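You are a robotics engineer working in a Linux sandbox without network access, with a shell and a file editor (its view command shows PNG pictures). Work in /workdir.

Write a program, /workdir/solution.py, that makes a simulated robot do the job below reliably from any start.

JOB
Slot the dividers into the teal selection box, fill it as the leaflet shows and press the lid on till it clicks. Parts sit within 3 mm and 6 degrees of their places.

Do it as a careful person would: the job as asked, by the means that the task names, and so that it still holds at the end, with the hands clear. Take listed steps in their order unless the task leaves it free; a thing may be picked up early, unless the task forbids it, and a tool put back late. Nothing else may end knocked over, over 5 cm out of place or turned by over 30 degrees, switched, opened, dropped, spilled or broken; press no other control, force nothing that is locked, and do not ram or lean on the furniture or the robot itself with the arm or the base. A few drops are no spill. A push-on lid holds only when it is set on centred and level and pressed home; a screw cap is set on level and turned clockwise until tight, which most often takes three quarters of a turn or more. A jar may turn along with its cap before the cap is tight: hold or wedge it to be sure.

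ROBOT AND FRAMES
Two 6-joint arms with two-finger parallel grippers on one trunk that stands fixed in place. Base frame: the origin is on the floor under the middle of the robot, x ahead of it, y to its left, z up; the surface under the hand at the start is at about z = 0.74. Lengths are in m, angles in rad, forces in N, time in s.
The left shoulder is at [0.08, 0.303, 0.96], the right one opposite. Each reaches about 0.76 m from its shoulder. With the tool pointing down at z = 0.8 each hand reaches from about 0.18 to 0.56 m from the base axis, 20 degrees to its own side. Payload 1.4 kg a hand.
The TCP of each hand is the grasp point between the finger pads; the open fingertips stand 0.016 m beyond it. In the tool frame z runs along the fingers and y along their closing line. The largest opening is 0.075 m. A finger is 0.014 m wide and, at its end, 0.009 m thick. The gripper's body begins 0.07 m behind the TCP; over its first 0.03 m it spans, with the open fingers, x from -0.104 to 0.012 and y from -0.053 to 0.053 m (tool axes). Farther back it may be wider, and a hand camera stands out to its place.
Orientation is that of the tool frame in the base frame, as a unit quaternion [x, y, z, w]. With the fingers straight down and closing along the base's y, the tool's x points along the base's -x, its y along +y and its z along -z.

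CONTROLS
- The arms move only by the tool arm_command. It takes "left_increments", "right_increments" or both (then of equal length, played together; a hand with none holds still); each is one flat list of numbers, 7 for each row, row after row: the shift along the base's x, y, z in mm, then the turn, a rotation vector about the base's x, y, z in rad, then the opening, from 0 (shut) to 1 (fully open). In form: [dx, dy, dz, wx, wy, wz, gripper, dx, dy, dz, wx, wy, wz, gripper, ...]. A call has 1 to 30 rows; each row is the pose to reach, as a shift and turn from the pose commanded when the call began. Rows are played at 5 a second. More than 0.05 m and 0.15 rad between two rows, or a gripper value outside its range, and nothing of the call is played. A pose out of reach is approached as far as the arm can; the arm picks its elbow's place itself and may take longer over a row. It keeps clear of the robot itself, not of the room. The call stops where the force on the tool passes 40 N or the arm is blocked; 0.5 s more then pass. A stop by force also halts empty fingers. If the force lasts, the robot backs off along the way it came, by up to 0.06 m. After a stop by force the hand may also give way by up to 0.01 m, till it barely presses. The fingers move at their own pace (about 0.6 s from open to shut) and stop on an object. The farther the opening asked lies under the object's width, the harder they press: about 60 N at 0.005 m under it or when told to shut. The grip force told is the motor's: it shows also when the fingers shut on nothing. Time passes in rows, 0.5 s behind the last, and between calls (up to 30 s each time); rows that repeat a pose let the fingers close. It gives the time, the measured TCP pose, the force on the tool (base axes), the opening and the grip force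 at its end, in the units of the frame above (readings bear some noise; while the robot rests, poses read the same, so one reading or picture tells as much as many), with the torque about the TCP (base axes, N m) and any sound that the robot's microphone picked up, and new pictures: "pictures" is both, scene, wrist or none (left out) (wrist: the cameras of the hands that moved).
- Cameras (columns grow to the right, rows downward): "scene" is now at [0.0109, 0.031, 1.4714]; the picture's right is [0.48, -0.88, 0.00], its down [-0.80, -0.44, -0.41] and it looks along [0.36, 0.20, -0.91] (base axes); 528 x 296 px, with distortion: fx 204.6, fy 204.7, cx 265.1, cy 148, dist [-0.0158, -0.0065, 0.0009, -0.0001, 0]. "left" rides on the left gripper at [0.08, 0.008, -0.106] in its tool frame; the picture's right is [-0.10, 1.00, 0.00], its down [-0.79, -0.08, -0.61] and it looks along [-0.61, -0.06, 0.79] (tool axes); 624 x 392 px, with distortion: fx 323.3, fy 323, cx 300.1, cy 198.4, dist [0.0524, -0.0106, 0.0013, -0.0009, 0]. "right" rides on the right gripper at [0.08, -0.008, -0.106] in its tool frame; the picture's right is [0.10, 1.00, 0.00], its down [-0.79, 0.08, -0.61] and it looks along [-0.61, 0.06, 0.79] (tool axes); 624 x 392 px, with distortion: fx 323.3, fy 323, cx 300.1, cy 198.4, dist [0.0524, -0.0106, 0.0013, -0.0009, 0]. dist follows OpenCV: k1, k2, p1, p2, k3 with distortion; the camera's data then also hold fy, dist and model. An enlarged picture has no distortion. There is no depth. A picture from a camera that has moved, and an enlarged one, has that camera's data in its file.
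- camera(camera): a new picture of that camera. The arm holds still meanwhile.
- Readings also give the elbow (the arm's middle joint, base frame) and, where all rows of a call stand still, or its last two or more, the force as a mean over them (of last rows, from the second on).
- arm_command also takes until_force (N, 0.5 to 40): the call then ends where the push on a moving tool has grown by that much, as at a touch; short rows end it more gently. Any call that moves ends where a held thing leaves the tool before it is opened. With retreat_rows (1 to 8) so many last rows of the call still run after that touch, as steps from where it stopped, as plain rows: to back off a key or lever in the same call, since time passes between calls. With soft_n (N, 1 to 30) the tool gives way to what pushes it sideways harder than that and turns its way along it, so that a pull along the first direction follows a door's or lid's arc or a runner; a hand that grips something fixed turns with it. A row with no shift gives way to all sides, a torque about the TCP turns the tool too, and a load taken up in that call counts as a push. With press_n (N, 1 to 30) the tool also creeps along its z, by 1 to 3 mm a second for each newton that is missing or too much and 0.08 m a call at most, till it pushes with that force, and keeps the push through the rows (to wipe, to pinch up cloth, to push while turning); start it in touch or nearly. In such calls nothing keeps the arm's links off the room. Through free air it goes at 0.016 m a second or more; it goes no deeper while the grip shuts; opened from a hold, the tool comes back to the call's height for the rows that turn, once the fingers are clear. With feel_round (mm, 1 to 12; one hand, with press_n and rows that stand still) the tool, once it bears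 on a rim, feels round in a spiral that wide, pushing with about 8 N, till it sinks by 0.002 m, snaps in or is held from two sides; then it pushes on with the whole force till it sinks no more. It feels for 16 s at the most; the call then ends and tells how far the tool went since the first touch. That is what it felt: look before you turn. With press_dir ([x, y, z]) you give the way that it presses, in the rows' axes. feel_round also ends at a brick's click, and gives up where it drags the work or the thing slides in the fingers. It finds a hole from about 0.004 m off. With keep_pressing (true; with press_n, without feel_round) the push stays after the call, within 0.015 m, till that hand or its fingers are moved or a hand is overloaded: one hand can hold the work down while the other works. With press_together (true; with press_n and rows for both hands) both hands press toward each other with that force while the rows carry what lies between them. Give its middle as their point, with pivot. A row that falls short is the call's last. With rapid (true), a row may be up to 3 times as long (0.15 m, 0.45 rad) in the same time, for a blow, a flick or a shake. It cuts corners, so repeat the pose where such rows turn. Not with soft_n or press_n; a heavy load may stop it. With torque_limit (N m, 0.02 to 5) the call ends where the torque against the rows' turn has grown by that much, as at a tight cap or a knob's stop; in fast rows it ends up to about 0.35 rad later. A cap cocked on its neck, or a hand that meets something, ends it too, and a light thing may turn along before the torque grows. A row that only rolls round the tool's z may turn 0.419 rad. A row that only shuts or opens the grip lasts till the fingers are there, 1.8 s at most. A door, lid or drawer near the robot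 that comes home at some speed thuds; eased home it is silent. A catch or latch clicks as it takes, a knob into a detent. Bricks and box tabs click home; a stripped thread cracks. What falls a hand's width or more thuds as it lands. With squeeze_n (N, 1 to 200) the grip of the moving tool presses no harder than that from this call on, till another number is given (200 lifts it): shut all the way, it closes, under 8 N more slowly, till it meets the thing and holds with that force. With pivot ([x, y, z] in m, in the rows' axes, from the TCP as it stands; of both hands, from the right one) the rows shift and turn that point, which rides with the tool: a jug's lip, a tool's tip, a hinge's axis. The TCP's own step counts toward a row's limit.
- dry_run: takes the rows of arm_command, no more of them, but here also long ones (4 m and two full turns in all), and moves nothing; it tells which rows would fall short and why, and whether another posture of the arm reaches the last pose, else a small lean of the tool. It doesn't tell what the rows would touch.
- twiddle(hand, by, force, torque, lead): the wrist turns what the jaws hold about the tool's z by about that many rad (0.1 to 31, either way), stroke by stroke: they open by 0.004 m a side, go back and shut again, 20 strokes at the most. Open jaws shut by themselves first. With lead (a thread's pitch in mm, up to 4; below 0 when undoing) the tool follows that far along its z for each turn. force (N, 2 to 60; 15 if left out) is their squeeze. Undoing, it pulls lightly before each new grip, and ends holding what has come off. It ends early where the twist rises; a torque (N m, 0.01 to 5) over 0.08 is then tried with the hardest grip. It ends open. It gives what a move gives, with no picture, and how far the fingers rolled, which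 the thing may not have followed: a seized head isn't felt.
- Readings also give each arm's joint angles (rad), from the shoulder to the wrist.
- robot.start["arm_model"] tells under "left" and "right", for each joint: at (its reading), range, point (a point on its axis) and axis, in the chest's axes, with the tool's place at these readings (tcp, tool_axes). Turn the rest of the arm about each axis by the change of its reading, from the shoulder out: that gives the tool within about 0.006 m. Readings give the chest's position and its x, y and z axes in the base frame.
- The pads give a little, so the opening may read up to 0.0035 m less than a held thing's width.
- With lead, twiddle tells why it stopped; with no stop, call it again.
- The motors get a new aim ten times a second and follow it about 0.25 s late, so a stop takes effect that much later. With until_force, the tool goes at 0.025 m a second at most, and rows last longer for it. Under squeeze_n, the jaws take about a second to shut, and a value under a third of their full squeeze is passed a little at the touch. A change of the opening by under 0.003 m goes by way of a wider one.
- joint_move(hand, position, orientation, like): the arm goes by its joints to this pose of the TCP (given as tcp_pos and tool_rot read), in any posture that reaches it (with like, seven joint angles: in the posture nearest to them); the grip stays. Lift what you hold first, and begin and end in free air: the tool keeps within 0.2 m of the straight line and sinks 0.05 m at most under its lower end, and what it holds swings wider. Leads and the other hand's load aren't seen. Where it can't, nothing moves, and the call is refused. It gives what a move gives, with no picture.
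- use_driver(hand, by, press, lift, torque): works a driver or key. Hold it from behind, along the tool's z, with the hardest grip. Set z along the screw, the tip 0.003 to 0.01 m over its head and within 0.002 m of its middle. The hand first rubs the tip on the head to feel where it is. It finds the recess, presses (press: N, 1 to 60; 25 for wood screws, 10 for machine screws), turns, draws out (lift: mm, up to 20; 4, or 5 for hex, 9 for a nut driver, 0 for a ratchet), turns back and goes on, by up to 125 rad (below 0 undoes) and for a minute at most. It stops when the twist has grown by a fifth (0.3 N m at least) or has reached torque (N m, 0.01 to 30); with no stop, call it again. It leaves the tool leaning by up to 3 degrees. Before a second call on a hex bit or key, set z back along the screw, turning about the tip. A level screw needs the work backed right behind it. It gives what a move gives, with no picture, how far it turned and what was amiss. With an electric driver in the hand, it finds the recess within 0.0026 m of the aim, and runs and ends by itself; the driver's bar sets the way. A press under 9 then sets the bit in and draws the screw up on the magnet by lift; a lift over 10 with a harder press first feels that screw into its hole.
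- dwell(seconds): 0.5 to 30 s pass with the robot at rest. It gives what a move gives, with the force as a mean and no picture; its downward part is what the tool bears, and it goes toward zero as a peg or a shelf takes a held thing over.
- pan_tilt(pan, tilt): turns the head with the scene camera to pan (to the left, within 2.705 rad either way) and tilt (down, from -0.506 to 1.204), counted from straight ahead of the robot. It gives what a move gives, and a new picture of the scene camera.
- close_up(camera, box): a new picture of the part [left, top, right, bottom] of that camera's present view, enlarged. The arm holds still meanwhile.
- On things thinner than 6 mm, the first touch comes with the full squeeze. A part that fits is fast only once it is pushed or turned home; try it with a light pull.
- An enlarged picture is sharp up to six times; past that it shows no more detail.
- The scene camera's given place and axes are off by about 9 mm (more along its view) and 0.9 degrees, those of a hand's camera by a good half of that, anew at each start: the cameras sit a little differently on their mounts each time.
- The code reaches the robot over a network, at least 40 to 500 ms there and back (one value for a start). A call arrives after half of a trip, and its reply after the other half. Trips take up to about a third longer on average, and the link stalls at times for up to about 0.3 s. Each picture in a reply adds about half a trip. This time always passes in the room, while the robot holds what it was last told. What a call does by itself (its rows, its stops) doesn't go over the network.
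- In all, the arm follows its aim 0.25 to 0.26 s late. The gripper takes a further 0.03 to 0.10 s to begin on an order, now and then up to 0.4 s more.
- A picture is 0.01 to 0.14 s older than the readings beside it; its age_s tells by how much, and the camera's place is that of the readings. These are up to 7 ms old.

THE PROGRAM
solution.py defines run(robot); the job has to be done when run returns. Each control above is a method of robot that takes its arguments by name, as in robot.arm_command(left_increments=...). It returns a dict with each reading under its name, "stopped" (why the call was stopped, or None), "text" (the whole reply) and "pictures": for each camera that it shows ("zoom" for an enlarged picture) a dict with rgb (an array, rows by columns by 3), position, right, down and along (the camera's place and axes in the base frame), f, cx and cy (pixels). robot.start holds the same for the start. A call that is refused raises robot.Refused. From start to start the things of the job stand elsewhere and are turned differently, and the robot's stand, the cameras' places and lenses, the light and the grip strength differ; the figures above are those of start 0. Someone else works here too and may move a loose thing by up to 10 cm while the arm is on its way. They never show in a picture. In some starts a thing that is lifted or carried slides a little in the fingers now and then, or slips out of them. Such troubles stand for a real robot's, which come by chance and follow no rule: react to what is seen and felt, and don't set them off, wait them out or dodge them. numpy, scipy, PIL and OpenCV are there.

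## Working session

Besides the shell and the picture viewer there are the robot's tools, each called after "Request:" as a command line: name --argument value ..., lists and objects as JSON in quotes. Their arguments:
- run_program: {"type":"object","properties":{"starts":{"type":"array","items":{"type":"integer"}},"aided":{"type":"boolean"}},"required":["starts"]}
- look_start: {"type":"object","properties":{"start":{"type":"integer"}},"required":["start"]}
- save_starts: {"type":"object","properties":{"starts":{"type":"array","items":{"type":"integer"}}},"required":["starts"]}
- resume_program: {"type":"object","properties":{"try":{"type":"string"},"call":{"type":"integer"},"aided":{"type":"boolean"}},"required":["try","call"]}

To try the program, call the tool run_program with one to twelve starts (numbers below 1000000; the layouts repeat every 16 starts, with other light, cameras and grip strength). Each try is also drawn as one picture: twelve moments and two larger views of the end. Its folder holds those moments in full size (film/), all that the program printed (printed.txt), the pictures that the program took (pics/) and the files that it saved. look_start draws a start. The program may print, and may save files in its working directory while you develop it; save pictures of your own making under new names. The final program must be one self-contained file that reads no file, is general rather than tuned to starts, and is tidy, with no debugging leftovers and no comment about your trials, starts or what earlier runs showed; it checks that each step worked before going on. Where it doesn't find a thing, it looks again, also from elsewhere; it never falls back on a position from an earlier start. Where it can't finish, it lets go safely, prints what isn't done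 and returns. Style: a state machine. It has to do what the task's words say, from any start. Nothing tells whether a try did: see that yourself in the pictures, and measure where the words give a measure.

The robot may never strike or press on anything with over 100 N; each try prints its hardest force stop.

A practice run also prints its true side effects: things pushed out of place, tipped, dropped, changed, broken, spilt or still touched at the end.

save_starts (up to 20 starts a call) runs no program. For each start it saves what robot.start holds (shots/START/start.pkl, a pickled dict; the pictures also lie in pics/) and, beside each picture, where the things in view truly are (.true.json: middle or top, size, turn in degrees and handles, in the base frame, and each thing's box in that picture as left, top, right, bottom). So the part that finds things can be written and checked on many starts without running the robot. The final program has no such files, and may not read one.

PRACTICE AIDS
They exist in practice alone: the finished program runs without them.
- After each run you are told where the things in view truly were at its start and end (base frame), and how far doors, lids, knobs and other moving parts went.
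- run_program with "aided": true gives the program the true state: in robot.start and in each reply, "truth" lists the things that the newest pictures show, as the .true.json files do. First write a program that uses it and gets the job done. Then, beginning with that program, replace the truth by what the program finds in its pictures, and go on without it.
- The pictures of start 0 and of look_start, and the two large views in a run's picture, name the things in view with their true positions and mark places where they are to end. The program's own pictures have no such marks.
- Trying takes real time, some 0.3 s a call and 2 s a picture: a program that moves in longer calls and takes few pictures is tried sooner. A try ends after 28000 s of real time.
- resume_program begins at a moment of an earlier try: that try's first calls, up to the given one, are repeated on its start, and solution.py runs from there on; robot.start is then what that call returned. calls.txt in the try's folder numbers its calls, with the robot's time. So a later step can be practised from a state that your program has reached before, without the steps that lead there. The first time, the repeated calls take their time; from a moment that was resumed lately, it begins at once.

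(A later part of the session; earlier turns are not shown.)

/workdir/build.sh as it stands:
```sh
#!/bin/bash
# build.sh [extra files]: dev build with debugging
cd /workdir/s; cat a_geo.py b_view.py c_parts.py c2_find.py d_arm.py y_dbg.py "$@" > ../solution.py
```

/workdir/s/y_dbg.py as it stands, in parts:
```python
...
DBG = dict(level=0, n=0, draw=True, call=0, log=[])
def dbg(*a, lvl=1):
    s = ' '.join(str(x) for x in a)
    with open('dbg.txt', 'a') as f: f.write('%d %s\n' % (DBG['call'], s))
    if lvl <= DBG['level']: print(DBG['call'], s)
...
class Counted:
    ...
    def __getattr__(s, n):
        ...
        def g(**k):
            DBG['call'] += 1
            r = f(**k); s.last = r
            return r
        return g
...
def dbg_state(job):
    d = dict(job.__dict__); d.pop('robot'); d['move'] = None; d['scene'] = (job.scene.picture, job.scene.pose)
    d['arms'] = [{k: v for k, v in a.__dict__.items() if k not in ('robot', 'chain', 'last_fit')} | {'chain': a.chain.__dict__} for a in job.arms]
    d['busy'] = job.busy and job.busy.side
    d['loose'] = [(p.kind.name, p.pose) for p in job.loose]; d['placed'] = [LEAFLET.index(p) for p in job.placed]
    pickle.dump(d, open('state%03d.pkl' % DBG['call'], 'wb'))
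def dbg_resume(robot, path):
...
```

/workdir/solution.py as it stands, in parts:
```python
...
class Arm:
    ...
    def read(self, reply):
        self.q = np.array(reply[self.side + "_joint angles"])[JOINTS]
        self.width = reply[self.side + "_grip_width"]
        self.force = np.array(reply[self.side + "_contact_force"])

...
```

Request:
run_program --starts '[32,33,34,35,36,37,38,39]'

```text
start 32: the program crashed; ended at 319 s after 158 calls; force stops 0; side effects: sel bite0 is still touched; picture: runs/029_start32/film.png
truly, at the start (base frame, m): 
truly, at the end (base frame, m): cream divider middle [0.264, 0.085, 0.761], turned -90.0 degrees; cream divider middle [0.317, 0.084, 0.761], turned -90.0 degrees; cream divider middle [0.291, 0.111, 0.761], turned 0.0 degrees; cream divider middle [0.29, 0.058, 0.761], turned 180.0 degrees; raspberry brownie middle [0.294, 0.283, 0.811], turned -38.0 degrees; toffee brownie middle [0.324, 0.431, 0.759], turned -112.0 degrees; toffee brownie middle [0.397, 0.408, 0.759], turned -107.0 degrees; toffee brownie middle [0.469, 0.385, 0.759], turned -110.0 degrees; toffee brownie middle [0.448, 0.317, 0.759], turned -105.0 degrees; pistachio blondie middle [0.297, 0.353, 0.759], turned -85.0 degrees; pistachio blondie middle [0.375, 0.34, 0.759], turned -107.0 degrees; pistachio blondie middle [0.353, 0.271, 0.759], turned -110.0 degrees; pistachio blondie middle [0.426, 0.25, 0.759], turned -105.0 degrees; clear lid middle [0.426, -0.188, 0.756], turned -8.0 degrees; brownie tray middle [0.375, 0.34, 0.745], turned -108.0 degrees; teal selection box middle [0.29, 0.085, 0.765], turned -90.0 degrees
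Traceback (most recent call last):
  File "solution.py", line 1630, in run
    job.run(job.find_box)
    ~~~~~~~^^^^^^^^^^^^^^
  File "solution.py", line 1117, in run
    state = state()
  File "solution.py", line 1462, in carry
    if move.kind not in DIVIDERS and not self.sight_held(arm.look()):
                                         ~~~~~~~~~~~~~~~^^^^^^^^^^^^
  File "solution.py", line 1404, in sight_held
    if self.held_still(view):
       ~~~~~~~~~~~~~~~^^^^^^
  File "solution.py", line 1395, in held_still
    dbg("held still", "share %.2f of %.2f w %.1f f %.1f" % (fit.share, move.match, move.arm.width * 1000, self.robot.last[move.arm.side + "_finger_force"]), lvl=2)  #DBG
                                                                                                          ~~~~~~~~~~~~~~~^^^^^^^^^^^^^^^^^^^^^^^^^^^^^^^^^
KeyError: 'left_finger_force'

start 33: the program crashed; ended at 319 s after 168 calls; force stops 0; side effects: sel bite0 is still touched; picture: runs/029_start33/film.png
truly, at the start (base frame, m): cream divider middle [0.285, -0.28, 0.759], turned -89.0 degrees; cream divider middle [0.318, -0.279, 0.759], turned -89.0 degrees; cream divider middle [0.351, -0.279, 0.759], turned -89.0 degrees; cream divider middle [0.384, -0.278, 0.759], turned -89.0 degrees; raspberry brownie middle [0.369, 0.183, 0.759], turned -102.0 degrees; toffee brownie middle [0.407, 0.32, 0.759], turned -109.0 degrees; toffee brownie middle [0.474, 0.29, 0.759], turned -138.0 degrees; toffee brownie middle [0.553, 0.28, 0.759], turned -107.0 degrees; toffee brownie middle [0.535, 0.212, 0.759], turned -102.0 degrees; pistachio blondie middle [0.388, 0.252, 0.759], turned -109.0 degrees; pistachio blondie middle [0.461, 0.232, 0.759], turned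 -104.0 degrees; pistachio blondie middle [0.443, 0.163, 0.759], turned -107.0 degrees; pistachio blondie middle [0.516, 0.143, 0.759], turned -102.0 degrees; clear lid middle [0.52, -0.245, 0.756], turned -165.0 degrees; pink tip cover middle [0.346, 0.51, 0.761], turned -90.0 degrees; white screw ring middle [0.346, 0.57, 0.753], turned -90.0 degrees
truly, at the end (base frame, m): cream divider middle [0.365, -0.014, 0.761], turned -90.0 degrees; cream divider middle [0.418, -0.014, 0.761], turned -90.0 degrees; cream divider middle [0.391, -0.04, 0.761], turned 0.0 degrees; cream divider middle [0.391, 0.013, 0.761], turned 0.0 degrees; raspberry brownie middle [0.369, 0.183, 0.811], turned -102.0 degrees; toffee brownie middle [0.407, 0.32, 0.759], turned -109.0 degrees; toffee brownie middle [0.474, 0.29, 0.759], turned -138.0 degrees; toffee brownie middle [0.535, 0.212, 0.759], turned -102.0 degrees; pistachio blondie middle [0.388, 0.252, 0.759], turned -109.0 degrees; pistachio blondie middle [0.461, 0.232, 0.759], turned -104.0 degrees; pistachio blondie middle [0.443, 0.163, 0.759], turned -107.0 degrees; pistachio blondie middle [0.516, 0.143, 0.759], turned -102.0 degrees; clear lid middle [0.52, -0.245, 0.756], turned -165.0 degrees; brownie tray middle [0.461, 0.232, 0.745], turned -105.0 degrees; teal selection box middle [0.391, -0.014, 0.765], turned -90.0 degrees; green tip cover middle [0.472, 0.51, 0.761], turned -90.0 degrees
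Traceback (most recent call last):
  File "solution.py", line 1630, in run
    job.run(job.find_box)
    ~~~~~~~^^^^^^^^^^^^^^
  File "solution.py", line 1117, in run
    state = state()
  File "solution.py", line 1462, in carry
    if move.kind not in DIVIDERS and not self.sight_held(arm.look()):
                                         ~~~~~~~~~~~~~~~^^^^^^^^^^^^
  File "solution.py", line 1404, in sight_held
    if self.held_still(view):
       ~~~~~~~~~~~~~~~^^^^^^
  File "solution.py", line 1395, in held_still
    dbg("held still", "share %.2f of %.2f w %.1f f %.1f" % (fit.share, move.match, move.arm.width * 1000, self.robot.last[move.arm.side + "_finger_force"]), lvl=2)  #DBG
                                                                                                          ~~~~~~~~~~~~~~~^^^^^^^^^^^^^^^^^^^^^^^^^^^^^^^^^
KeyError: 'left_finger_force'

start 34: the program crashed; ended at 350 s after 171 calls; force stops 0; side effects: sel bite0 is still touched; picture: runs/029_start34/film.png
truly, at the start (base frame, m): cream divider middle [0.233, -0.203, 0.759], turned -77.0 degrees; cream divider middle [0.266, -0.195, 0.759], turned -77.0 degrees; cream divider middle [0.298, -0.188, 0.759], turned -77.0 degrees; cream divider middle [0.33, -0.18, 0.759], turned -77.0 degrees; raspberry brownie middle [0.301, 0.283, 0.759], turned 165.0 degrees; toffee brownie middle [0.344, 0.434, 0.759], turned -114.0 degrees; toffee brownie middle [0.415, 0.408, 0.759], turned -109.0 degrees; toffee brownie middle [0.487, 0.381, 0.759], turned -112.0 degrees; toffee brownie middle [0.462, 0.315, 0.759], turned -107.0 degrees; pistachio blondie middle [0.307, 0.356, 0.759], turned -74.0 degrees; pistachio blondie middle [0.396, 0.353, 0.759], turned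 171.0 degrees; pistachio blondie middle [0.366, 0.274, 0.759], turned -112.0 degrees; pistachio blondie middle [0.438, 0.248, 0.759], turned -107.0 degrees; clear lid middle [0.463, -0.215, 0.756], turned 5.0 degrees; teal selection box middle [0.34, 0.035, 0.765], turned -90.0 degrees; divider rack middle [0.282, -0.191, 0.748], turned -77.0 degrees
truly, at the end (base frame, m): cream divider middle [0.313, 0.035, 0.761], turned 90.0 degrees; cream divider middle [0.366, 0.035, 0.761], turned -90.0 degrees; cream divider middle [0.339, 0.008, 0.761], turned 0.0 degrees; cream divider middle [0.339, 0.061, 0.761], turned 0.0 degrees; raspberry brownie middle [0.3, 0.28, 0.813], turned 164.0 degrees; toffee brownie middle [0.344, 0.434, 0.759], turned -114.0 degrees; toffee brownie middle [0.415, 0.408, 0.759], turned -109.0 degrees; toffee brownie middle [0.487, 0.381, 0.759], turned -112.0 degrees; toffee brownie middle [0.462, 0.315, 0.759], turned -107.0 degrees; pistachio blondie middle [0.307, 0.356, 0.759], turned -74.0 degrees; pistachio blondie middle [0.396, 0.353, 0.759], turned 171.0 degrees; pistachio blondie middle [0.366, 0.274, 0.759], turned -112.0 degrees; pistachio blondie middle [0.438, 0.248, 0.759], turned -107.0 degrees; clear lid middle [0.463, -0.215, 0.756], turned 5.0 degrees; brownie tray middle [0.391, 0.341, 0.745], turned -110.0 degrees; teal selection box middle [0.34, 0.035, 0.765], turned -90.0 degrees
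Traceback (most recent call last):
  File "solution.py", line 1630, in run
    job.run(job.find_box)
    ~~~~~~~^^^^^^^^^^^^^^
  File "solution.py", line 1117, in run
    state = state()
  File "solution.py", line 1462, in carry
    if move.kind not in DIVIDERS and not self.sight_held(arm.look()):
                                         ~~~~~~~~~~~~~~~^^^^^^^^^^^^
  File "solution.py", line 1404, in sight_held
    if self.held_still(view):
       ~~~~~~~~~~~~~~~^^^^^^
  File "solution.py", line 1395, in held_still
    dbg("held still", "share %.2f of %.2f w %.1f f %.1f" % (fit.share, move.match, move.arm.width * 1000, self.robot.last[move.arm.side + "_finger_force"]), lvl=2)  #DBG
                                                                                                          ~~~~~~~~~~~~~~~^^^^^^^^^^^^^^^^^^^^^^^^^^^^^^^^^
KeyError: 'left_finger_force'

start 35: the program crashed; ended at 321 s after 162 calls; force stops 0; side effects: sel bite0 is still touched; picture: runs/029_start35/film.png
truly, at the start (base frame, m): 
truly, at the end (base frame, m): cream divider middle [0.313, -0.015, 0.761], turned -90.0 degrees; cream divider middle [0.366, -0.015, 0.761], turned -90.0 degrees; cream divider middle [0.339, -0.041, 0.761], turned 0.0 degrees; cream divider middle [0.34, 0.011, 0.761], turned 0.0 degrees; raspberry brownie middle [0.328, 0.157, 0.811], turned 58.0 degrees; toffee brownie middle [0.307, 0.308, 0.759], turned -90.0 degrees; toffee brownie middle [0.371, 0.322, 0.759], turned -158.0 degrees; toffee brownie middle [0.458, 0.319, 0.759], turned -88.0 degrees; toffee brownie middle [0.485, 0.24, 0.759], turned 17.0 degrees; pistachio blondie middle [0.312, 0.237, 0.759], turned -90.0 degrees; pistachio blondie middle [0.388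, 0.243, 0.759], turned -85.0 degrees; pistachio blondie middle [0.401, 0.159, 0.759], turned 159.0 degrees; pistachio blondie middle [0.48, 0.176, 0.759], turned 30.0 degrees; clear lid middle [0.501, -0.306, 0.756], turned -96.0 degrees; brownie tray middle [0.388, 0.243, 0.745], turned -86.0 degrees; teal selection box middle [0.34, -0.015, 0.765], turned -90.0 degrees
Traceback (most recent call last):
  File "solution.py", line 1630, in run
    job.run(job.find_box)
    ~~~~~~~^^^^^^^^^^^^^^
  File "solution.py", line 1117, in run
    state = state()
  File "solution.py", line 1462, in carry
    if move.kind not in DIVIDERS and not self.sight_held(arm.look()):
                                         ~~~~~~~~~~~~~~~^^^^^^^^^^^^
  File "solution.py", line 1404, in sight_held
    if self.held_still(view):
       ~~~~~~~~~~~~~~~^^^^^^
  File "solution.py", line 1395, in held_still
    dbg("held still", "share %.2f of %.2f w %.1f f %.1f" % (fit.share, move.match, move.arm.width * 1000, self.robot.last[move.arm.side + "_finger_force"]), lvl=2)  #DBG
                                                                                                          ~~~~~~~~~~~~~~~^^^^^^^^^^^^^^^^^^^^^^^^^^^^^^^^^
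KeyError: 'left_finger_force'

start 36: the program crashed; ended at 336 s after 180 calls; force stops 0; side effects: sel bite0 is still touched; picture: runs/029_start36/film.png
truly, at the start (base frame, m): cream divider middle [0.302, -0.12, 0.759], turned -96.0 degrees; cream divider middle [0.334, -0.124, 0.759], turned -96.0 degrees; cream divider middle [0.367, -0.127, 0.759], turned -96.0 degrees; cream divider middle [0.4, -0.13, 0.759], turned -96.0 degrees; raspberry brownie middle [0.385, 0.324, 0.759], turned 85.0 degrees; toffee brownie middle [0.34, 0.46, 0.759], turned 152.0 degrees; toffee brownie middle [0.421, 0.482, 0.759], turned -84.0 degrees; toffee brownie middle [0.507, 0.471, 0.759], turned -86.0 degrees; toffee brownie middle [0.515, 0.4, 0.759], turned -81.0 degrees; pistachio blondie middle [0.363, 0.385, 0.759], turned -88.0 degrees; pistachio blondie middle [0.442, 0.419, 0.759], turned -22.0 degrees; pistachio blondie middle [0.446, 0.322, 0.759], turned -86.0 degrees; pistachio blondie middle [0.522, 0.33, 0.759], turned -81.0 degrees; clear lid middle [0.551, -0.167, 0.756], turned -96.0 degrees; divider rack middle [0.351, -0.125, 0.748], turned -96.0 degrees; teal selection box middle [0.39, 0.085, 0.765], turned -90.0 degrees
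truly, at the end (base frame, m): cream divider middle [0.415, 0.086, 0.761], turned -90.0 degrees; cream divider middle [0.362, 0.086, 0.761], turned -90.0 degrees; cream divider middle [0.389, 0.06, 0.761], turned -180.0 degrees; cream divider middle [0.389, 0.113, 0.761], turned -180.0 degrees; raspberry brownie middle [0.384, 0.324, 0.812], turned 85.0 degrees; toffee brownie middle [0.34, 0.46, 0.759], turned 152.0 degrees; toffee brownie middle [0.421, 0.482, 0.759], turned -84.0 degrees; toffee brownie middle [0.507, 0.471, 0.759], turned -86.0 degrees; pistachio blondie middle [0.363, 0.385, 0.759], turned -88.0 degrees; pistachio blondie middle [0.442, 0.419, 0.759], turned -22.0 degrees; pistachio blondie middle [0.446, 0.322, 0.759], turned -86.0 degrees; pistachio blondie middle [0.522, 0.33, 0.759], turned -81.0 degrees; clear lid middle [0.551, -0.167, 0.756], turned -96.0 degrees; brownie tray middle [0.439, 0.393, 0.745], turned -84.0 degrees; teal selection box middle [0.389, 0.086, 0.765], turned -90.0 degrees; orange tip cover middle [0.409, 0.61, 0.761], turned -90.0 degrees
Traceback (most recent call last):
  File "solution.py", line 1630, in run
    job.run(job.find_box)
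    ~~~~~~~^^^^^^^^^^^^^^
  File "solution.py", line 1117, in run
    state = state()
  File "solution.py", line 1462, in carry
    if move.kind not in DIVIDERS and not self.sight_held(arm.look()):
                                         ~~~~~~~~~~~~~~~^^^^^^^^^^^^
  File "solution.py", line 1404, in sight_held
    if self.held_still(view):
       ~~~~~~~~~~~~~~~^^^^^^
  File "solution.py", line 1395, in held_still
    dbg("held still", "share %.2f of %.2f w %.1f f %.1f" % (fit.share, move.match, move.arm.width * 1000, self.robot.last[move.arm.side + "_finger_force"]), lvl=2)  #DBG
                                                                                                          ~~~~~~~~~~~~~~~^^^^^^^^^^^^^^^^^^^^^^^^^^^^^^^^^
KeyError: 'left_finger_force'

start 37: the program crashed; ended at 299 s after 144 calls; force stops 0; side effects: sel bite0 is still touched; picture: runs/029_start37/film.png
truly, at the start (base frame, m): cream divider middle [0.289, -0.148, 0.759], turned -91.0 degrees; cream divider middle [0.322, -0.149, 0.759], turned -91.0 degrees; cream divider middle [0.355, -0.149, 0.759], turned -91.0 degrees; cream divider middle [0.388, -0.15, 0.759], turned -91.0 degrees; raspberry brownie middle [0.339, 0.28, 0.759], turned -81.0 degrees; toffee brownie middle [0.324, 0.422, 0.759], turned -88.0 degrees; toffee brownie middle [0.399, 0.43, 0.759], turned -83.0 degrees; toffee brownie middle [0.475, 0.438, 0.759], turned -86.0 degrees; toffee brownie middle [0.482, 0.367, 0.759], turned -81.0 degrees; pistachio blondie middle [0.345, 0.351, 0.759], turned 169.0 degrees; pistachio blondie middle [0.407, 0.359, 0.759], turned -83.0 degrees; pistachio blondie middle [0.414, 0.288, 0.759], turned -86.0 degrees; pistachio blondie middle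 [0.49, 0.296, 0.759], turned -81.0 degrees; clear lid middle [0.537, -0.149, 0.756], turned -159.0 degrees; teal selection box middle [0.39, 0.085, 0.765], turned -90.0 degrees; divider rack middle [0.338, -0.149, 0.748], turned -91.0 degrees
truly, at the end (base frame, m): cream divider middle [0.416, 0.086, 0.761], turned -90.0 degrees; cream divider middle [0.363, 0.086, 0.761], turned -90.0 degrees; cream divider middle [0.389, 0.06, 0.761], turned 180.0 degrees; cream divider middle [0.39, 0.113, 0.761], turned -180.0 degrees; raspberry brownie middle [0.339, 0.279, 0.811], turned -81.0 degrees; toffee brownie middle [0.324, 0.422, 0.759], turned -88.0 degrees; toffee brownie middle [0.399, 0.43, 0.759], turned -83.0 degrees; toffee brownie middle [0.475, 0.438, 0.759], turned -86.0 degrees; pistachio blondie middle [0.345, 0.351, 0.759], turned 169.0 degrees; pistachio blondie middle [0.407, 0.359, 0.759], turned -83.0 degrees; pistachio blondie middle [0.414, 0.288, 0.759], turned -86.0 degrees; pistachio blondie middle [0.49, 0.296, 0.759], turned -81.0 degrees; clear lid middle [0.537, -0.149, 0.756], turned -159.0 degrees; brownie tray middle [0.407, 0.359, 0.745], turned -84.0 degrees; teal selection box middle [0.39, 0.086, 0.765], turned -90.0 degrees; orange tip cover middle [0.409, 0.61, 0.761], turned -90.0 degrees
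Traceback (most recent call last):
  File "solution.py", line 1630, in run
    job.run(job.find_box)
    ~~~~~~~^^^^^^^^^^^^^^
  File "solution.py", line 1117, in run
    state = state()
  File "solution.py", line 1462, in carry
    if move.kind not in DIVIDERS and not self.sight_held(arm.look()):
                                         ~~~~~~~~~~~~~~~^^^^^^^^^^^^
  File "solution.py", line 1404, in sight_held
    if self.held_still(view):
       ~~~~~~~~~~~~~~~^^^^^^
  File "solution.py", line 1395, in held_still
    dbg("held still", "share %.2f of %.2f w %.1f f %.1f" % (fit.share, move.match, move.arm.width * 1000, self.robot.last[move.arm.side + "_finger_force"]), lvl=2)  #DBG
                                                                                                          ~~~~~~~~~~~~~~~^^^^^^^^^^^^^^^^^^^^^^^^^^^^^^^^^
KeyError: 'left_finger_force'

start 38: the program crashed; ended at 343 s after 147 calls; force stops 0; side effects: sel bite0 is still touched; picture: runs/029_start38/film.png
truly, at the start (base frame, m): cream divider middle [0.309, -0.319, 0.759], turned -85.0 degrees; cream divider middle [0.341, -0.316, 0.759], turned -85.0 degrees; cream divider middle [0.374, -0.313, 0.759], turned -85.0 degrees; cream divider middle [0.407, -0.31, 0.759], turned -85.0 degrees; raspberry brownie middle [0.374, 0.093, 0.759], turned -65.0 degrees; toffee brownie middle [0.32, 0.225, 0.759], turned -72.0 degrees; toffee brownie middle [0.391, 0.254, 0.759], turned -67.0 degrees; toffee brownie middle [0.461, 0.282, 0.759], turned -70.0 degrees; pistachio blondie middle [0.347, 0.159, 0.759], turned -72.0 degrees; pistachio blondie middle [0.418, 0.188, 0.759], turned -67.0 degrees; pistachio blondie middle [0.444, 0.122, 0.759], turned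 -70.0 degrees; pistachio blondie middle [0.515, 0.151, 0.759], turned -65.0 degrees; clear lid middle [0.525, -0.36, 0.756], turned -90.0 degrees; brownie tray middle [0.418, 0.188, 0.745], turned -68.0 degrees; teal selection box middle [0.39, -0.115, 0.765], turned -90.0 degrees; divider rack middle [0.358, -0.314, 0.748], turned -85.0 degrees
truly, at the end (base frame, m): 
Traceback (most recent call last):
  File "solution.py", line 1630, in run
    job.run(job.find_box)
    ~~~~~~~^^^^^^^^^^^^^^
  File "solution.py", line 1117, in run
    state = state()
  File "solution.py", line 1462, in carry
    if move.kind not in DIVIDERS and not self.sight_held(arm.look()):
                                         ~~~~~~~~~~~~~~~^^^^^^^^^^^^
  File "solution.py", line 1404, in sight_held
    if self.held_still(view):
       ~~~~~~~~~~~~~~~^^^^^^
  File "solution.py", line 1395, in held_still
    dbg("held still", "share %.2f of %.2f w %.1f f %.1f" % (fit.share, move.match, move.arm.width * 1000, self.robot.last[move.arm.side + "_finger_force"]), lvl=2)  #DBG
                                                                                                          ~~~~~~~~~~~~~~~^^^^^^^^^^^^^^^^^^^^^^^^^^^^^^^^^
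KeyError: 'right_finger_force'

start 39: the program crashed; ended at 348 s after 156 calls; force stops 0; side effects: sel bite0 is still touched; picture: runs/029_start39/film.png
truly, at the start (base frame, m): 
truly, at the end (base frame, m): cream divider middle [0.313, -0.115, 0.761], turned -90.0 degrees; cream divider middle [0.366, -0.114, 0.761], turned -90.0 degrees; cream divider middle [0.34, -0.141, 0.761], turned -180.0 degrees; cream divider middle [0.34, -0.088, 0.761], turned -180.0 degrees; raspberry brownie middle [0.336, 0.108, 0.81], turned -73.0 degrees; toffee brownie middle [0.328, 0.243, 0.759], turned -82.0 degrees; toffee brownie middle [0.39, 0.252, 0.759], turned -42.0 degrees; toffee brownie middle [0.501, 0.269, 0.759], turned -180.0 degrees; pistachio blondie middle [0.343, 0.173, 0.759], turned -82.0 degrees; pistachio blondie middle [0.41, 0.176, 0.759], turned -151.0 degrees; pistachio blondie middle [0.431, 0.119, 0.759], turned -80.0 degrees; pistachio blondie middle [0.506, 0.134, 0.759], turned -75.0 degrees; clear lid middle [0.476, -0.397, 0.756], turned -104.0 degrees; brownie tray middle [0.417, 0.188, 0.745], turned -78.0 degrees; teal selection box middle [0.34, -0.115, 0.765], turned -90.0 degrees; orange tip cover middle [0.359, 0.41, 0.761], turned -90.0 degrees
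Traceback (most recent call last):
  File "solution.py", line 1630, in run
    job.run(job.find_box)
    ~~~~~~~^^^^^^^^^^^^^^
  File "solution.py", line 1117, in run
    state = state()
  File "solution.py", line 1462, in carry
    if move.kind not in DIVIDERS and not self.sight_held(arm.look()):
                                         ~~~~~~~~~~~~~~~^^^^^^^^^^^^
  File "solution.py", line 1404, in sight_held
    if self.held_still(view):
       ~~~~~~~~~~~~~~~^^^^^^
  File "solution.py", line 1395, in held_still
    dbg("held still", "share %.2f of %.2f w %.1f f %.1f" % (fit.share, move.match, move.arm.width * 1000, self.robot.last[move.arm.side + "_finger_force"]), lvl=2)  #DBG
                                                                                                          ~~~~~~~~~~~~~~~^^^^^^^^^^^^^^^^^^^^^^^^^^^^^^^^^
KeyError: 'left_finger_force'
```

```bash
cd /workdir && python3 - <<'E'
p='s/y_dbg.py'; s=open(p).read()
s=s.replace("r = f(**k); s.last = r","r = f(**k)\n            if 'left_finger_force' in r or 'right_finger_force' in r: s.last = r")
s=s.replace("d = dict(job.__dict__); d.pop('robot'); d['move'] = None;","d = dict(job.__dict__); d.pop('robot'); d['move'] = None; d['holding'] = False;")
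s+='''
def dbg_run(job, state):
    import traceback
    try:
        job.run(state)
    except Exception as e:
        dbg(traceback.format_exc()); print('CRASH', repr(e), traceback.extract_tb(e.__traceback__)[-1][1:3])
'''
open(p,'w').write(s)
p='s/e_job.py'; s=open(p).read()
s=s.replace('self.robot.last[move.arm.side + "_finger_force"]','self.robot.last.get(move.arm.side + "_finger_force", -1)')
s=s.replace('''    job.run(job.find_box)
''','''    return dbg_run(job, job.find_box)  #DBG
    job.run(job.find_box)
''')
open(p,'w').write(s)
E
cat > res.sh <<'E'
#!/bin/bash
# res.sh RUN CALL [extra.py]: build a solution that goes on from a saved state
cd /workdir; ./build.sh e_job.py $3
cat >> solution.py <<P

def run(robot):
    robot = Counted(robot); DBG['call'] = $2
    job = dbg_resume(robot, '/workdir/runs/$1/state$(printf %03d $2).pkl')
    dbg_run(job, job.choose)
P
E
chmod +x res.sh; python3 -m pyflakes --version; ls runs/029_start33/state*; for s in 32 33 34 35 36 37 38 39; do echo -n "$s: "; grep -c RECOVER runs/029_start$s/dbg.txt; grep "side on" runs/029_start$s/dbg.txt | tr -s ' ' | cut -c1-80; done; grep -c . runs/029_start33/calls.txt
```

```text
runs/029_start33/state038.pkl
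runs/029_start33/state070.pkl
runs/029_start33/state095.pkl
runs/029_start33/state131.pkl
runs/029_start33/state154.pkl
32: 0
61 side on [-0.8 0.2 -1.4 -1.9 2.9 0.6] share 0.95 n 57
83 side on [-0.1 0.1 -1.6 -2.1 5.4 -0.1] share 1.00 n 57
105 side on [ 0.5 0.2 -1.9 1.6 11.8 -0.1] share 1.00 n 57
132 side on [-0.6 0.2 -1.3 -0.2 4.9 0.7] share 1.00 n 56
33: 0
50 side on [ 0.6 -0.1 0.7 -2.7 9. 0.3] share 1.00 n 60
81 side on [-0.2 0.2 -3.3 2.1 14.8 -0. ] share 1.00 n 63
111 side on [ 1.7 -0. -0.5 -1.4 -3.8 0.2] share 1.00 n 65
144 side on [-1.3 0.1 -0.8 -1.2 -5.4 -0.1] share 1.00 n 60
34: 0
61 side on [ 1.4 0. 0. -0. 20.7 0.4] share 0.95 n 56
93 side on [-0.5 0.2 -1.9 0.6 7.6 0.2] share 0.95 n 58
116 side on [-1.3 0.1 -0.5 -0. 1.3 -0. ] share 0.92 n 55
143 side on [-0.7 0.2 -1.5 0.8 4. 0.1] share 0.93 n 57
35: 0
51 side on [ 0.4 0. -0.6 0.8 8.8 0. ] share 0.90 n 53
76 side on [ 2.3 0.1 -1.5 3. 15.6 0.1] share 0.88 n 52
109 side on [ 2.4 0.4 -4.6 5.4 3.6 0.1] share 0.92 n 54
138 side on [ 1.1 0.3 -3.8 2.1 8. 0.2] share 0.93 n 56
36: 0
49 side on [ 0.3 0. -0. -1. 1.4 -0.2] share 0.93 n 64
84 side on [ 1.7 0.1 -2.1 -0.5 9.6 0.1] share 0.90 n 62
120 side on [ 1.5 0.2 -2.7 -1.3 15. 0.1] share 0.90 n 62
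153 side on [ 2.7 0.1 -1.5 -3.1 8.4 0.2] share 0.88 n 61
37: 0
50 side on [-1.4 0. 0. -0. 0.1 -0.1] share 0.98 n 65
73 side on [ 3.4 0.2 -2.3 0.3 5. 0.1] share 0.90 n 62
100 side on [ 0.5 0.1 -1.1 0. 11.6 0.4] share 0.93 n 64
121 side on [-0.2 0. -0.4 -0.7 12.3 0.2] share 0.90 n 62
38: 0
50 side on [ 2.5 -0.1 -1.6 0.6 4.4 -0. ] share 1.00 n 60
75 side on [-0. 0. -1.1 -1. 5.3 0.7] share 1.00 n 62
98 side on [ 1. 0.1 -2.3 -1.1 4.1 0.5] share 0.98 n 63
123 side on [ 0.9 -0.1 -1.6 -0.8 3.6 0.5] share 1.00 n 61
39: 0
50 side on [ 1.2 0.2 -2.7 -1. -8.9 0.1] share 0.95 n 55
76 side on [ 1.6 0.3 -3. 3.4 -5.7 -0.1] share 0.95 n 58
102 side on [ 1.2 -0.3 -4.7 -0.5 -2.5 0.6] share 0.98 n 59
127 side on [ 0.9 -0.3 -4.1 0.7 -3.2 0.5] share 1.00 n 60
168
python3.13: No module named pyflakes
```

```bash
cd /workdir && ./build.sh e_job.py && python3 -c "import solution" && cat > w/lint.py <<'E'
import ast,sys,builtins
src=open(sys.argv[1] if len(sys.argv)>1 else 'solution.py').read(); t=ast.parse(src)
defined=set(dir(builtins))
for n in ast.walk(t):
    if isinstance(n,(ast.FunctionDef,ast.ClassDef)): defined.add(n.name)
    elif isinstance(n,ast.Name) and isinstance(n.ctx,ast.Store): defined.add(n.id)
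    elif isinstance(n,ast.arg): defined.add(n.arg)
    elif isinstance(n,ast.alias): defined.add((n.asname or n.name).split('.')[0])
    elif isinstance(n,ast.ExceptHandler) and n.name: defined.add(n.name)
print('undefined',{n.id for n in ast.walk(t) if isinstance(n,ast.Name) and n.id not in defined})
attrs={n.attr for n in ast.walk(t) if isinstance(n,ast.Attribute) and isinstance(n.ctx,ast.Store)}|{n.name for n in ast.walk(t) if isinstance(n,ast.FunctionDef)}
own=('self','move','arm','kind','view','fit','part','goal','plan')
print('attrs',{n.value.id+'.'+n.attr for n in ast.walk(t) if isinstance(n,ast.Attribute) and isinstance(n.value,ast.Name) and n.value.id in own and n.attr not in attrs})
used={n.id for n in ast.walk(t) if isinstance(n,ast.Name) and isinstance(n.ctx,ast.Load)}|{n.attr for n in ast.walk(t) if isinstance(n,ast.Attribute) and isinstance(n.ctx,ast.Load)}
print('unused',{n.name for n in ast.walk(t) if isinstance(n,(ast.FunctionDef,ast.ClassDef)) and n.name not in used and not n.name.startswith('__')}|{n.id for n in ast.walk(t) if isinstance(n,ast.Name) and isinstance(n.ctx,ast.Store) and n.id not in used}|{n.attr for n in ast.walk(t) if isinstance(n,ast.Attribute) and isinstance(n.ctx,ast.Store) and n.attr not in used})
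E
python3 w/lint.py
```

```text
undefined set()
attrs {'kind.dots', 'self.__dict__', 'self.STEP', 'arm.__dict__', 'kind.layers', 'plan.STEP', 'kind.dot_radius'}
unused {'_', 'dbg_save', 'dbg_resume', 'dbg_keep', 'truth'}
```

Request:
run_program --starts '[40,41,42,43,44,45,46,47]'

```text
start 40: the program ran to its end; ended at 390 s after 209 calls; force stops 0; side effects: none; picture: runs/030_start40/film.png
truly, at the start (base frame, m): cream divider middle [0.209, -0.256, 0.759], turned -89.0 degrees; cream divider middle [0.242, -0.255, 0.759], turned -89.0 degrees; cream divider middle [0.275, -0.255, 0.759], turned -89.0 degrees; cream divider middle [0.308, -0.254, 0.759], turned -89.0 degrees; raspberry brownie middle [0.325, 0.152, 0.759], turned -92.0 degrees; toffee brownie middle [0.349, 0.277, 0.759], turned 94.0 degrees; toffee brownie middle [0.413, 0.287, 0.759], turned -94.0 degrees; toffee brownie middle [0.504, 0.29, 0.759], turned 147.0 degrees; toffee brownie middle [0.483, 0.21, 0.759], turned -92.0 degrees; pistachio blondie middle [0.308, 0.219, 0.759], turned 3.0 degrees; pistachio blondie middle [0.407, 0.216, 0.759], turned -94.0 degrees; pistachio blondie middle [0.409, 0.131, 0.759], turned 13.0 degrees; pistachio blondie middle [0.477, 0.139, 0.759], turned -92.0 degrees; clear lid middle [0.461, -0.258, 0.756], turned -86.0 degrees; pink tip cover middle [0.246, 0.51, 0.761], turned -90.0 degrees; orange tip cover middle [0.309, 0.51, 0.761], turned -90.0 degrees
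truly, at the end (base frame, m): cream divider middle [0.216, -0.256, 0.759], turned -88.0 degrees; cream divider middle [0.317, -0.015, 0.761], turned -90.0 degrees; cream divider middle [0.283, -0.254, 0.759], turned -88.0 degrees; cream divider middle [0.316, -0.253, 0.759], turned -88.0 degrees; raspberry brownie middle [0.325, 0.152, 0.759], turned -92.0 degrees; toffee brownie middle [0.349, 0.277, 0.759], turned 94.0 degrees; toffee brownie middle [0.413, 0.287, 0.759], turned -94.0 degrees; toffee brownie middle [0.504, 0.29, 0.759], turned 147.0 degrees; toffee brownie middle [0.483, 0.21, 0.759], turned -92.0 degrees; pistachio blondie middle [0.308, 0.219, 0.759], turned 3.0 degrees; pistachio blondie middle [0.407, 0.216, 0.759], turned -94.0 degrees; pistachio blondie middle [0.409, 0.131, 0.759], turned 13.0 degrees; pistachio blondie middle [0.477, 0.139, 0.759], turned -92.0 degrees; clear lid middle [0.461, -0.258, 0.756], turned -86.0 degrees; divider rack middle [0.266, -0.254, 0.748], turned -88.0 degrees; teal selection box middle [0.29, -0.015, 0.765], turned -90.0 degrees
Not done: notch-up divider, notch-down divider, notch-down divider, raspberry brownie, toffee brownie, toffee brownie, toffee brownie, toffee brownie, pistachio blondie, pistachio blondie, pistachio blondie, pistachio blondie, lid

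start 41: the program ran to its end; ended at 419 s after 215 calls; force stops 0; side effects: sel divider2 is still touched; picture: runs/030_start41/film.png
truly, at the start (base frame, m): 
truly, at the end (base frame, m): cream divider middle [0.417, -0.009, 0.768], turned -90.0 degrees; cream divider middle [0.365, -0.009, 0.768], turned -90.0 degrees; cream divider middle [0.394, 0.02, 0.796], turned 179.0 degrees; cream divider middle [0.377, -0.325, 0.759], turned -112.0 degrees; raspberry brownie middle [0.339, 0.259, 0.759], turned -114.0 degrees; toffee brownie middle [0.404, 0.386, 0.759], turned -121.0 degrees; toffee brownie middle [0.472, 0.351, 0.759], turned -116.0 degrees; toffee brownie middle [0.525, 0.319, 0.759], turned -133.0 degrees; toffee brownie middle [0.507, 0.253, 0.759], turned -114.0 degrees; pistachio blondie middle [0.372, 0.322, 0.759], turned -121.0 degrees; pistachio blondie middle [0.439, 0.288, 0.759], turned -116.0 degrees; pistachio blondie middle [0.415, 0.215, 0.759], turned 149.0 degrees; pistachio blondie middle [0.475, 0.19, 0.759], turned -114.0 degrees; clear lid middle [0.545, -0.271, 0.756], turned -107.0 degrees; teal selection box middle [0.391, -0.009, 0.773], turned -90.0 degrees; brownie tray middle [0.439, 0.288, 0.745], turned -117.0 degrees
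Not done: notch-down divider, notch-down divider, raspberry brownie, toffee brownie, toffee brownie, toffee brownie, toffee brownie, pistachio blondie, pistachio blondie, pistachio blondie, pistachio blondie, lid

start 42: the program ran to its end; ended at 765 s after 443 calls; force stops 0; side effects: none; picture: runs/030_start42/film.png
truly, at the start (base frame, m): cream divider middle [0.29, -0.237, 0.759], turned -94.0 degrees; cream divider middle [0.323, -0.239, 0.759], turned -94.0 degrees; cream divider middle [0.356, -0.241, 0.759], turned -94.0 degrees; cream divider middle [0.389, -0.244, 0.759], turned -94.0 degrees; raspberry brownie middle [0.391, 0.245, 0.759], turned -73.0 degrees; toffee brownie middle [0.322, 0.392, 0.759], turned -74.0 degrees; toffee brownie middle [0.394, 0.418, 0.759], turned -69.0 degrees; toffee brownie middle [0.483, 0.446, 0.759], turned 51.0 degrees; toffee brownie middle [0.497, 0.372, 0.759], turned -58.0 degrees; pistachio blondie middle [0.346, 0.325, 0.759], turned -74.0 degrees; pistachio blondie middle [0.418, 0.351, 0.759], turned -69.0 degrees; pistachio blondie middle [0.442, 0.284, 0.759], turned -72.0 degrees; pistachio blondie middle [0.513, 0.309, 0.759], turned -67.0 degrees; clear lid middle [0.515, -0.195, 0.756], turned -89.0 degrees; brownie tray middle [0.418, 0.351, 0.745], turned -70.0 degrees; teal selection box middle [0.39, 0.035, 0.765], turned -90.0 degrees
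truly, at the end (base frame, m): cream divider middle [0.363, 0.036, 0.761], turned -90.0 degrees; cream divider middle [0.416, 0.036, 0.761], turned -90.0 degrees; cream divider middle [0.389, 0.01, 0.761], turned -180.0 degrees; cream divider middle [0.39, 0.063, 0.761], turned 180.0 degrees; raspberry brownie middle [0.389, 0.036, 0.765], turned -90.0 degrees; toffee brownie middle [0.389, -0.016, 0.765], turned -90.0 degrees; toffee brownie middle [0.442, 0.036, 0.765], turned -89.0 degrees; toffee brownie middle [0.39, 0.089, 0.765], turned 0.0 degrees; toffee brownie middle [0.337, 0.036, 0.765], turned 0.0 degrees; pistachio blondie middle [0.338, -0.015, 0.765], turned -90.0 degrees; pistachio blondie middle [0.337, 0.088, 0.765], turned -90.0 degrees; pistachio blondie middle [0.442, -0.016, 0.765], turned -90.0 degrees; pistachio blondie middle [0.441, 0.089, 0.765], turned -90.0 degrees; clear lid middle [0.384, 0.039, 0.801], turned -81.0 degrees; pink tip cover middle [0.346, 0.56, 0.761], turned -90.0 degrees; orange tip cover middle [0.409, 0.56, 0.761], turned -90.0 degrees
The box is filled and its lid is on.

start 43: the program ran to its end; ended at 912 s after 532 calls; force stops 0; side effects: none; picture: runs/030_start43/film.png
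truly, at the start (base frame, m): cream divider middle [0.293, -0.303, 0.759], turned -77.0 degrees; cream divider middle [0.325, -0.296, 0.759], turned -77.0 degrees; cream divider middle [0.358, -0.288, 0.759], turned -77.0 degrees; cream divider middle [0.39, -0.281, 0.759], turned -77.0 degrees; raspberry brownie middle [0.39, 0.164, 0.759], turned -85.0 degrees; toffee brownie middle [0.386, 0.306, 0.759], turned -92.0 degrees; toffee brownie middle [0.449, 0.298, 0.759], turned -20.0 degrees; toffee brownie middle [0.537, 0.324, 0.759], turned -151.0 degrees; toffee brownie middle [0.522, 0.237, 0.759], turned 169.0 degrees; pistachio blondie middle [0.388, 0.235, 0.759], turned -92.0 degrees; pistachio blondie middle [0.464, 0.237, 0.759], turned -87.0 degrees; pistachio blondie middle [0.475, 0.159, 0.759], turned -92.0 degrees; pistachio blondie middle [0.542, 0.169, 0.759], turned -85.0 degrees; clear lid middle [0.518, -0.321, 0.756], turned -89.0 degrees; pink tip cover middle [0.346, 0.46, 0.761], turned -90.0 degrees; white screw ring middle [0.346, 0.52, 0.753], turned -90.0 degrees
truly, at the end (base frame, m): cream divider middle [0.365, -0.066, 0.761], turned -90.0 degrees; cream divider middle [0.418, -0.066, 0.761], turned -90.0 degrees; cream divider middle [0.391, -0.092, 0.761], turned 0.0 degrees; cream divider middle [0.391, -0.04, 0.761], turned 0.0 degrees; raspberry brownie middle [0.39, -0.066, 0.765], turned -90.0 degrees; toffee brownie middle [0.391, -0.119, 0.765], turned -90.0 degrees; toffee brownie middle [0.338, -0.066, 0.765], turned 0.0 degrees; toffee brownie middle [0.39, -0.013, 0.765], turned -180.0 degrees; toffee brownie middle [0.444, -0.066, 0.765], turned 179.0 degrees; pistachio blondie middle [0.338, -0.119, 0.765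], turned -90.0 degrees; pistachio blondie middle [0.443, -0.015, 0.765], turned -90.0 degrees; pistachio blondie middle [0.443, -0.117, 0.765], turned -90.0 degrees; pistachio blondie middle [0.339, -0.013, 0.765], turned -180.0 degrees; clear lid middle [0.393, -0.066, 0.801], turned -110.0 degrees; pink tip cover middle [0.346, 0.46, 0.761], turned -90.0 degrees; white screw ring middle [0.346, 0.52, 0.753], turned -90.0 degrees
The box is filled and its lid is on.

start 44: the program ran to its end; ended at 974 s after 482 calls; force stops 0; side effects: none; picture: runs/030_start44/film.png
truly, at the start (base frame, m): 
truly, at the end (base frame, m): cream divider middle [0.312, -0.015, 0.761], turned 90.0 degrees; cream divider middle [0.365, -0.015, 0.761], turned -90.0 degrees; cream divider middle [0.339, -0.041, 0.761], turned -180.0 degrees; cream divider middle [0.339, 0.012, 0.761], turned -180.0 degrees; raspberry brownie middle [0.339, -0.014, 0.765], turned 90.0 degrees; toffee brownie middle [0.338, 0.038, 0.765], turned -89.0 degrees; toffee brownie middle [0.391, -0.015, 0.765], turned -90.0 degrees; toffee brownie middle [0.286, -0.015, 0.765], turned -89.0 degrees; toffee brownie middle [0.339, -0.065, 0.765], turned -90.0 degrees; pistachio blondie middle [0.286, -0.066, 0.765], turned -90.0 degrees; pistachio blondie middle [0.391, 0.036, 0.765], turned -90.0 degrees; pistachio blondie middle [0.391, -0.068, 0.765], turned -89.0 degrees; pistachio blondie middle [0.287, 0.037, 0.765], turned -180.0 degrees; clear lid middle [0.339, -0.015, 0.793], turned -90.0 degrees; pink tip cover middle [0.296, 0.51, 0.761], turned -90.0 degrees; orange tip cover middle [0.359, 0.51, 0.761], turned -90.0 degrees
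The box is filled and its lid is on.

start 45: the program ran to its end; ended at 804 s after 480 calls; force stops 0; side effects: none; picture: runs/030_start45/film.png
truly, at the start (base frame, m): 
truly, at the end (base frame, m): cream divider middle [0.363, -0.115, 0.761], turned -90.0 degrees; cream divider middle [0.416, -0.115, 0.761], turned -90.0 degrees; cream divider middle [0.389, -0.141, 0.761], turned 0.0 degrees; cream divider middle [0.39, -0.089, 0.761], turned 0.0 degrees; raspberry brownie middle [0.389, -0.115, 0.765], turned -1.0 degrees; toffee brownie middle [0.337, -0.115, 0.765], turned 180.0 degrees; toffee brownie middle [0.442, -0.116, 0.765], turned -90.0 degrees; toffee brownie middle [0.389, -0.063, 0.765], turned 0.0 degrees; toffee brownie middle [0.39, -0.167, 0.765], turned -90.0 degrees; pistachio blondie middle [0.442, -0.168, 0.765], turned 179.0 degrees; pistachio blondie middle [0.337, -0.064, 0.765], turned -90.0 degrees; pistachio blondie middle [0.337, -0.169, 0.765], turned -90.0 degrees; pistachio blondie middle [0.44, -0.064, 0.765], turned -90.0 degrees; clear lid middle [0.39, -0.115, 0.793], turned -91.0 degrees; pink tip cover middle [0.346, 0.41, 0.761], turned -90.0 degrees; white screw ring middle [0.346, 0.47, 0.753], turned -90.0 degrees
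The box is filled and its lid is on.

start 46: the program ran to its end; ended at 228 s after 136 calls; force stops 0; side effects: sel divider1 is still touched; picture: runs/030_start46/film.png
truly, at the start (base frame, m): 
truly, at the end (base frame, m): cream divider middle [0.409, -0.106, 0.779], turned -90.0 degrees; cream divider middle [0.355, -0.113, 0.816], turned -91.0 degrees; cream divider middle [0.345, -0.376, 0.759], turned -96.0 degrees; cream divider middle [0.377, -0.379, 0.759], turned -96.0 degrees; raspberry brownie middle [0.342, 0.114, 0.759], turned -84.0 degrees; toffee brownie middle [0.316, 0.252, 0.759], turned 165.0 degrees; toffee brownie middle [0.41, 0.26, 0.759], turned -86.0 degrees; toffee brownie middle [0.512, 0.26, 0.759], turned -176.0 degrees; toffee brownie middle [0.503, 0.2, 0.759], turned -151.0 degrees; pistachio blondie middle [0.338, 0.185, 0.759], turned -91.0 degrees; pistachio blondie middle [0.414, 0.189, 0.759], turned -86.0 degrees; pistachio blondie middle [0.418, 0.118, 0.759], turned -89.0 degrees; pistachio blondie middle [0.494, 0.122, 0.759], turned -84.0 degrees; clear lid middle [0.506, -0.352, 0.756], turned 86.0 degrees; teal selection box middle [0.39, -0.114, 0.765], turned -90.0 degrees; divider rack middle [0.328, -0.374, 0.748], turned -96.0 degrees
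Not done: notch-up divider, notch-down divider, notch-down divider, raspberry brownie, toffee brownie, toffee brownie, toffee brownie, toffee brownie, pistachio blondie, pistachio blondie, pistachio blondie, pistachio blondie, lid

start 47: the program ran to its end; ended at 959 s after 513 calls; force stops 0; side effects: none; picture: runs/030_start47/film.png
truly, at the start (base frame, m): 
truly, at the end (base frame, m): cream divider middle [0.417, 0.085, 0.761], turned -91.0 degrees; cream divider middle [0.364, 0.086, 0.761], turned -91.0 degrees; cream divider middle [0.39, 0.059, 0.761], turned 180.0 degrees; cream divider middle [0.391, 0.112, 0.761], turned 180.0 degrees; raspberry brownie middle [0.39, 0.085, 0.765], turned -90.0 degrees; toffee brownie middle [0.391, 0.034, 0.765], turned -90.0 degrees; toffee brownie middle [0.442, 0.085, 0.765], turned -90.0 degrees; toffee brownie middle [0.389, 0.138, 0.765], turned 0.0 degrees; toffee brownie middle [0.339, 0.086, 0.765], turned -90.0 degrees; pistachio blondie middle [0.338, 0.034, 0.765], turned -90.0 degrees; pistachio blondie middle [0.443, 0.138, 0.765], turned -90.0 degrees; pistachio blondie middle [0.443, 0.033, 0.765], turned -90.0 degrees; pistachio blondie middle [0.338, 0.138, 0.765], turned -90.0 degrees; clear lid middle [0.391, 0.086, 0.793], turned 179.0 degrees; pink tip cover middle [0.346, 0.61, 0.761], turned -90.0 degrees; orange tip cover middle [0.409, 0.61, 0.761], turned -90.0 degrees
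The box is filled and its lid is on.
```

```bash
cd /workdir; for s in 42 43 44; do echo "--- $s"; grep -v "confirm\|notch \[\| follow \| trim \|^[0-9]* -- " runs/030_start$s/dbg.txt | awk '/== 13/{f=1} f' | tr -s ' ' | cut -c1-125 | grep -v " box \|found"; done
```

```text
--- 42
389 == 13 lid right [ 515.8 -208.8 773. ] yaw 91>90 pitch 0.2
391 scout: gone
391 == 13 lid right [ 511.7 -210. 772.5] yaw 78>90 pitch 0.2
395 aim [ 0.4 0.3 -0.4 9.2 -0.1 8.8] share 0.53 s 0.8
395 miss [ -0.7 2.4 1.3 -11.1 3. -7.7]
397 last look [-0.6 -0.2 -0.2 -0.1 -0.3 -5.5] share 0.40
398 grasp off [-0.4 -0. 0.2 -3.6 -1.8 -8. ] width 25.7 35.7
400 held [-1.5 0.1 1.3 -4.6 5.8 22.3] share 0.44 n 32 w 25.7
403 held [ 0.3 0.1 -0.5 -1.1 7.9 7.3] share 0.50 n 36 w 25.7
403 align [-1.3 2.2 -5.6 12.1 16. 8.3]
407 held [ 0.3 0.1 -0.1 0.4 19. 2.6] share 0.52 n 38 w 25.7
407 align [ 0.2 0.4 -2.5 3.3 26.6 4.1]
412 held [ 0.4 0. -0.2 4.5 17.4 5.1] share 0.55 n 41 w 25.7
412 align [ 0.4 -0.4 -3.5 -4. 37.1 1.8]
419 held [-0. -0.1 0.1 5.5 5.7 9.9] share 0.45 n 33 w 25.7
419 align [ 0.3 -1.2 0.3 -3. 7.6 7.6]
422 held [ -1.1 -0.1 0.8 9.3 -16.3 18.2] share 0.44 n 32 w 25.7
422 align [-1.3 -0.1 1.1 9.5 -5. 16.9]
427 held [-0.1 -0.1 0. 10.8 -9.7 24.5] share 0.49 n 36 w 25.7
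427 align [ -0.1 -0.1 1.3 24.1 -21.4 17.3]
429 held [ -0.3 0. 0.2 9.2 13.3 -11.1] share 0.49 n 36 w 25.7
429 lid near [-0.7 0.2 12.1 14.9 15.2 -8.4]
435 pressed [ 1.5 -0.4 6. 12. -10.5 -2.6] False
441 placed lid [0. 0.] world [0. 2.6] 0.7 deg share 0.19
--- 43
489 == 13 lid right [ 532.2 -337.2 773.1] yaw 90>89 pitch 0.0
491 scout: gone
491 == 13 lid right [ 531.7 -336.5 771.3] yaw 109>89 pitch 0.0
495 aim [ 0.2 1.1 -1.3 1.4 -3.4 -5.7] share 0.49 s 0.7
495 miss [-2.4 -1.5 2.8 -3.7 6.9 10.4]
497 last look [ 0.9 -0.1 -0.1 0.2 -0.7 -0.7] share 0.45
498 grasp off [ 1.1 0. -0.3 1. 2. -3.7] width 26.1 38.1
500 held [ 0.3 0.3 -0. -4.6 7.5 25. ] share 0.42 n 29 w 26.1
503 held [-0.2 0.1 0.5 3.4 9. -8.2] share 0.49 n 33 w 26.1
503 align [ -0.5 0.2 -1.3 7.9 13.6 -11.8]
508 held [ 0. 0. 0.1 -2.3 1.6 -11.5] share 0.53 n 36 w 26.1
508 align [ 0.2 -0.1 -1.5 8.9 9.7 -11.7]
513 held [ -1.3 -0. 0.8 0.4 -50.9 -2.9] share 0.50 n 33 w 26.1
513 align [ -0.6 0.9 -1. 18.8 -47.6 -0.1]
515 held [ 0.6 0.1 -0.7 -2.7 13.1 0.4] share 0.50 n 33 w 25.9
515 align [ 0.2 -1.6 -0.1 -0.6 5.5 -5.8]
518 held [ 0.6 0.1 -0.5 -4. 17.1 -14.2] share 0.52 n 34 w 25.9
518 align [ 0.4 0.2 -0.7 8. 18.8 -12.8]
520 held [ -0.3 -0.1 0.6 -18.4 14.5 -6. ] share 0.45 n 30 w 25.9
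520 lid near [ -0.7 1.7 9.4 -15.9 22.2 -8.9]
524 pressed [ 0.6 -1.7 4.8 -25.1 11.7 -0.1] False
530 placed lid [0. 0.] world [0.4 3.2] -0.9 deg share 0.23
--- 44
449 == 13 lid right [ 549.7 -315.8 773.4] yaw 113>90 pitch 0.0
453 aim [ -2.1 -0.1 -1.2 6.3 19.2 -13.3] share 0.82 s 1.9
453 miss [ -0.2 0.2 2.7 -11.8 -16.6 7.6]
458 last look [ 1.3 -0.4 1.3 1.3 -1.2 -0.3] share 0.65
459 grasp off [ 2.2 -0. -1. 3.8 4.1 -1.8] width 25.9 36.7
461 held [-0.9 0.3 0.8 -3.2 4.7 15.9] share 0.62 n 44 w 25.9
464 held [-0.2 0.1 0.2 6.9 -7.5 0.2] share 0.94 n 68 w 26.0
464 align [ 1.3 -0.6 0.5 6.5 -13.8 0.3]
466 held [-0. 0. -0. -0.2 0. -0.1] share 0.90 n 65 w 26.0
466 align [ 0.2 0.2 0.5 10.3 -9.5 1.7]
468 held [-0. 0. -0. -0.6 0.9 0.5] share 0.93 n 67 w 26.0
468 lid near [-1.1 -0.3 5.7 3.4 1.2 0.4]
473 ! None ['heard: snap']
473 pressed [ 1.2 -0.5 -5.8 -1.6 -4.9 1.6] True
479 placed lid [0. 0.] world [ 0.6 -0.5] 0.2 deg share 0.53
```

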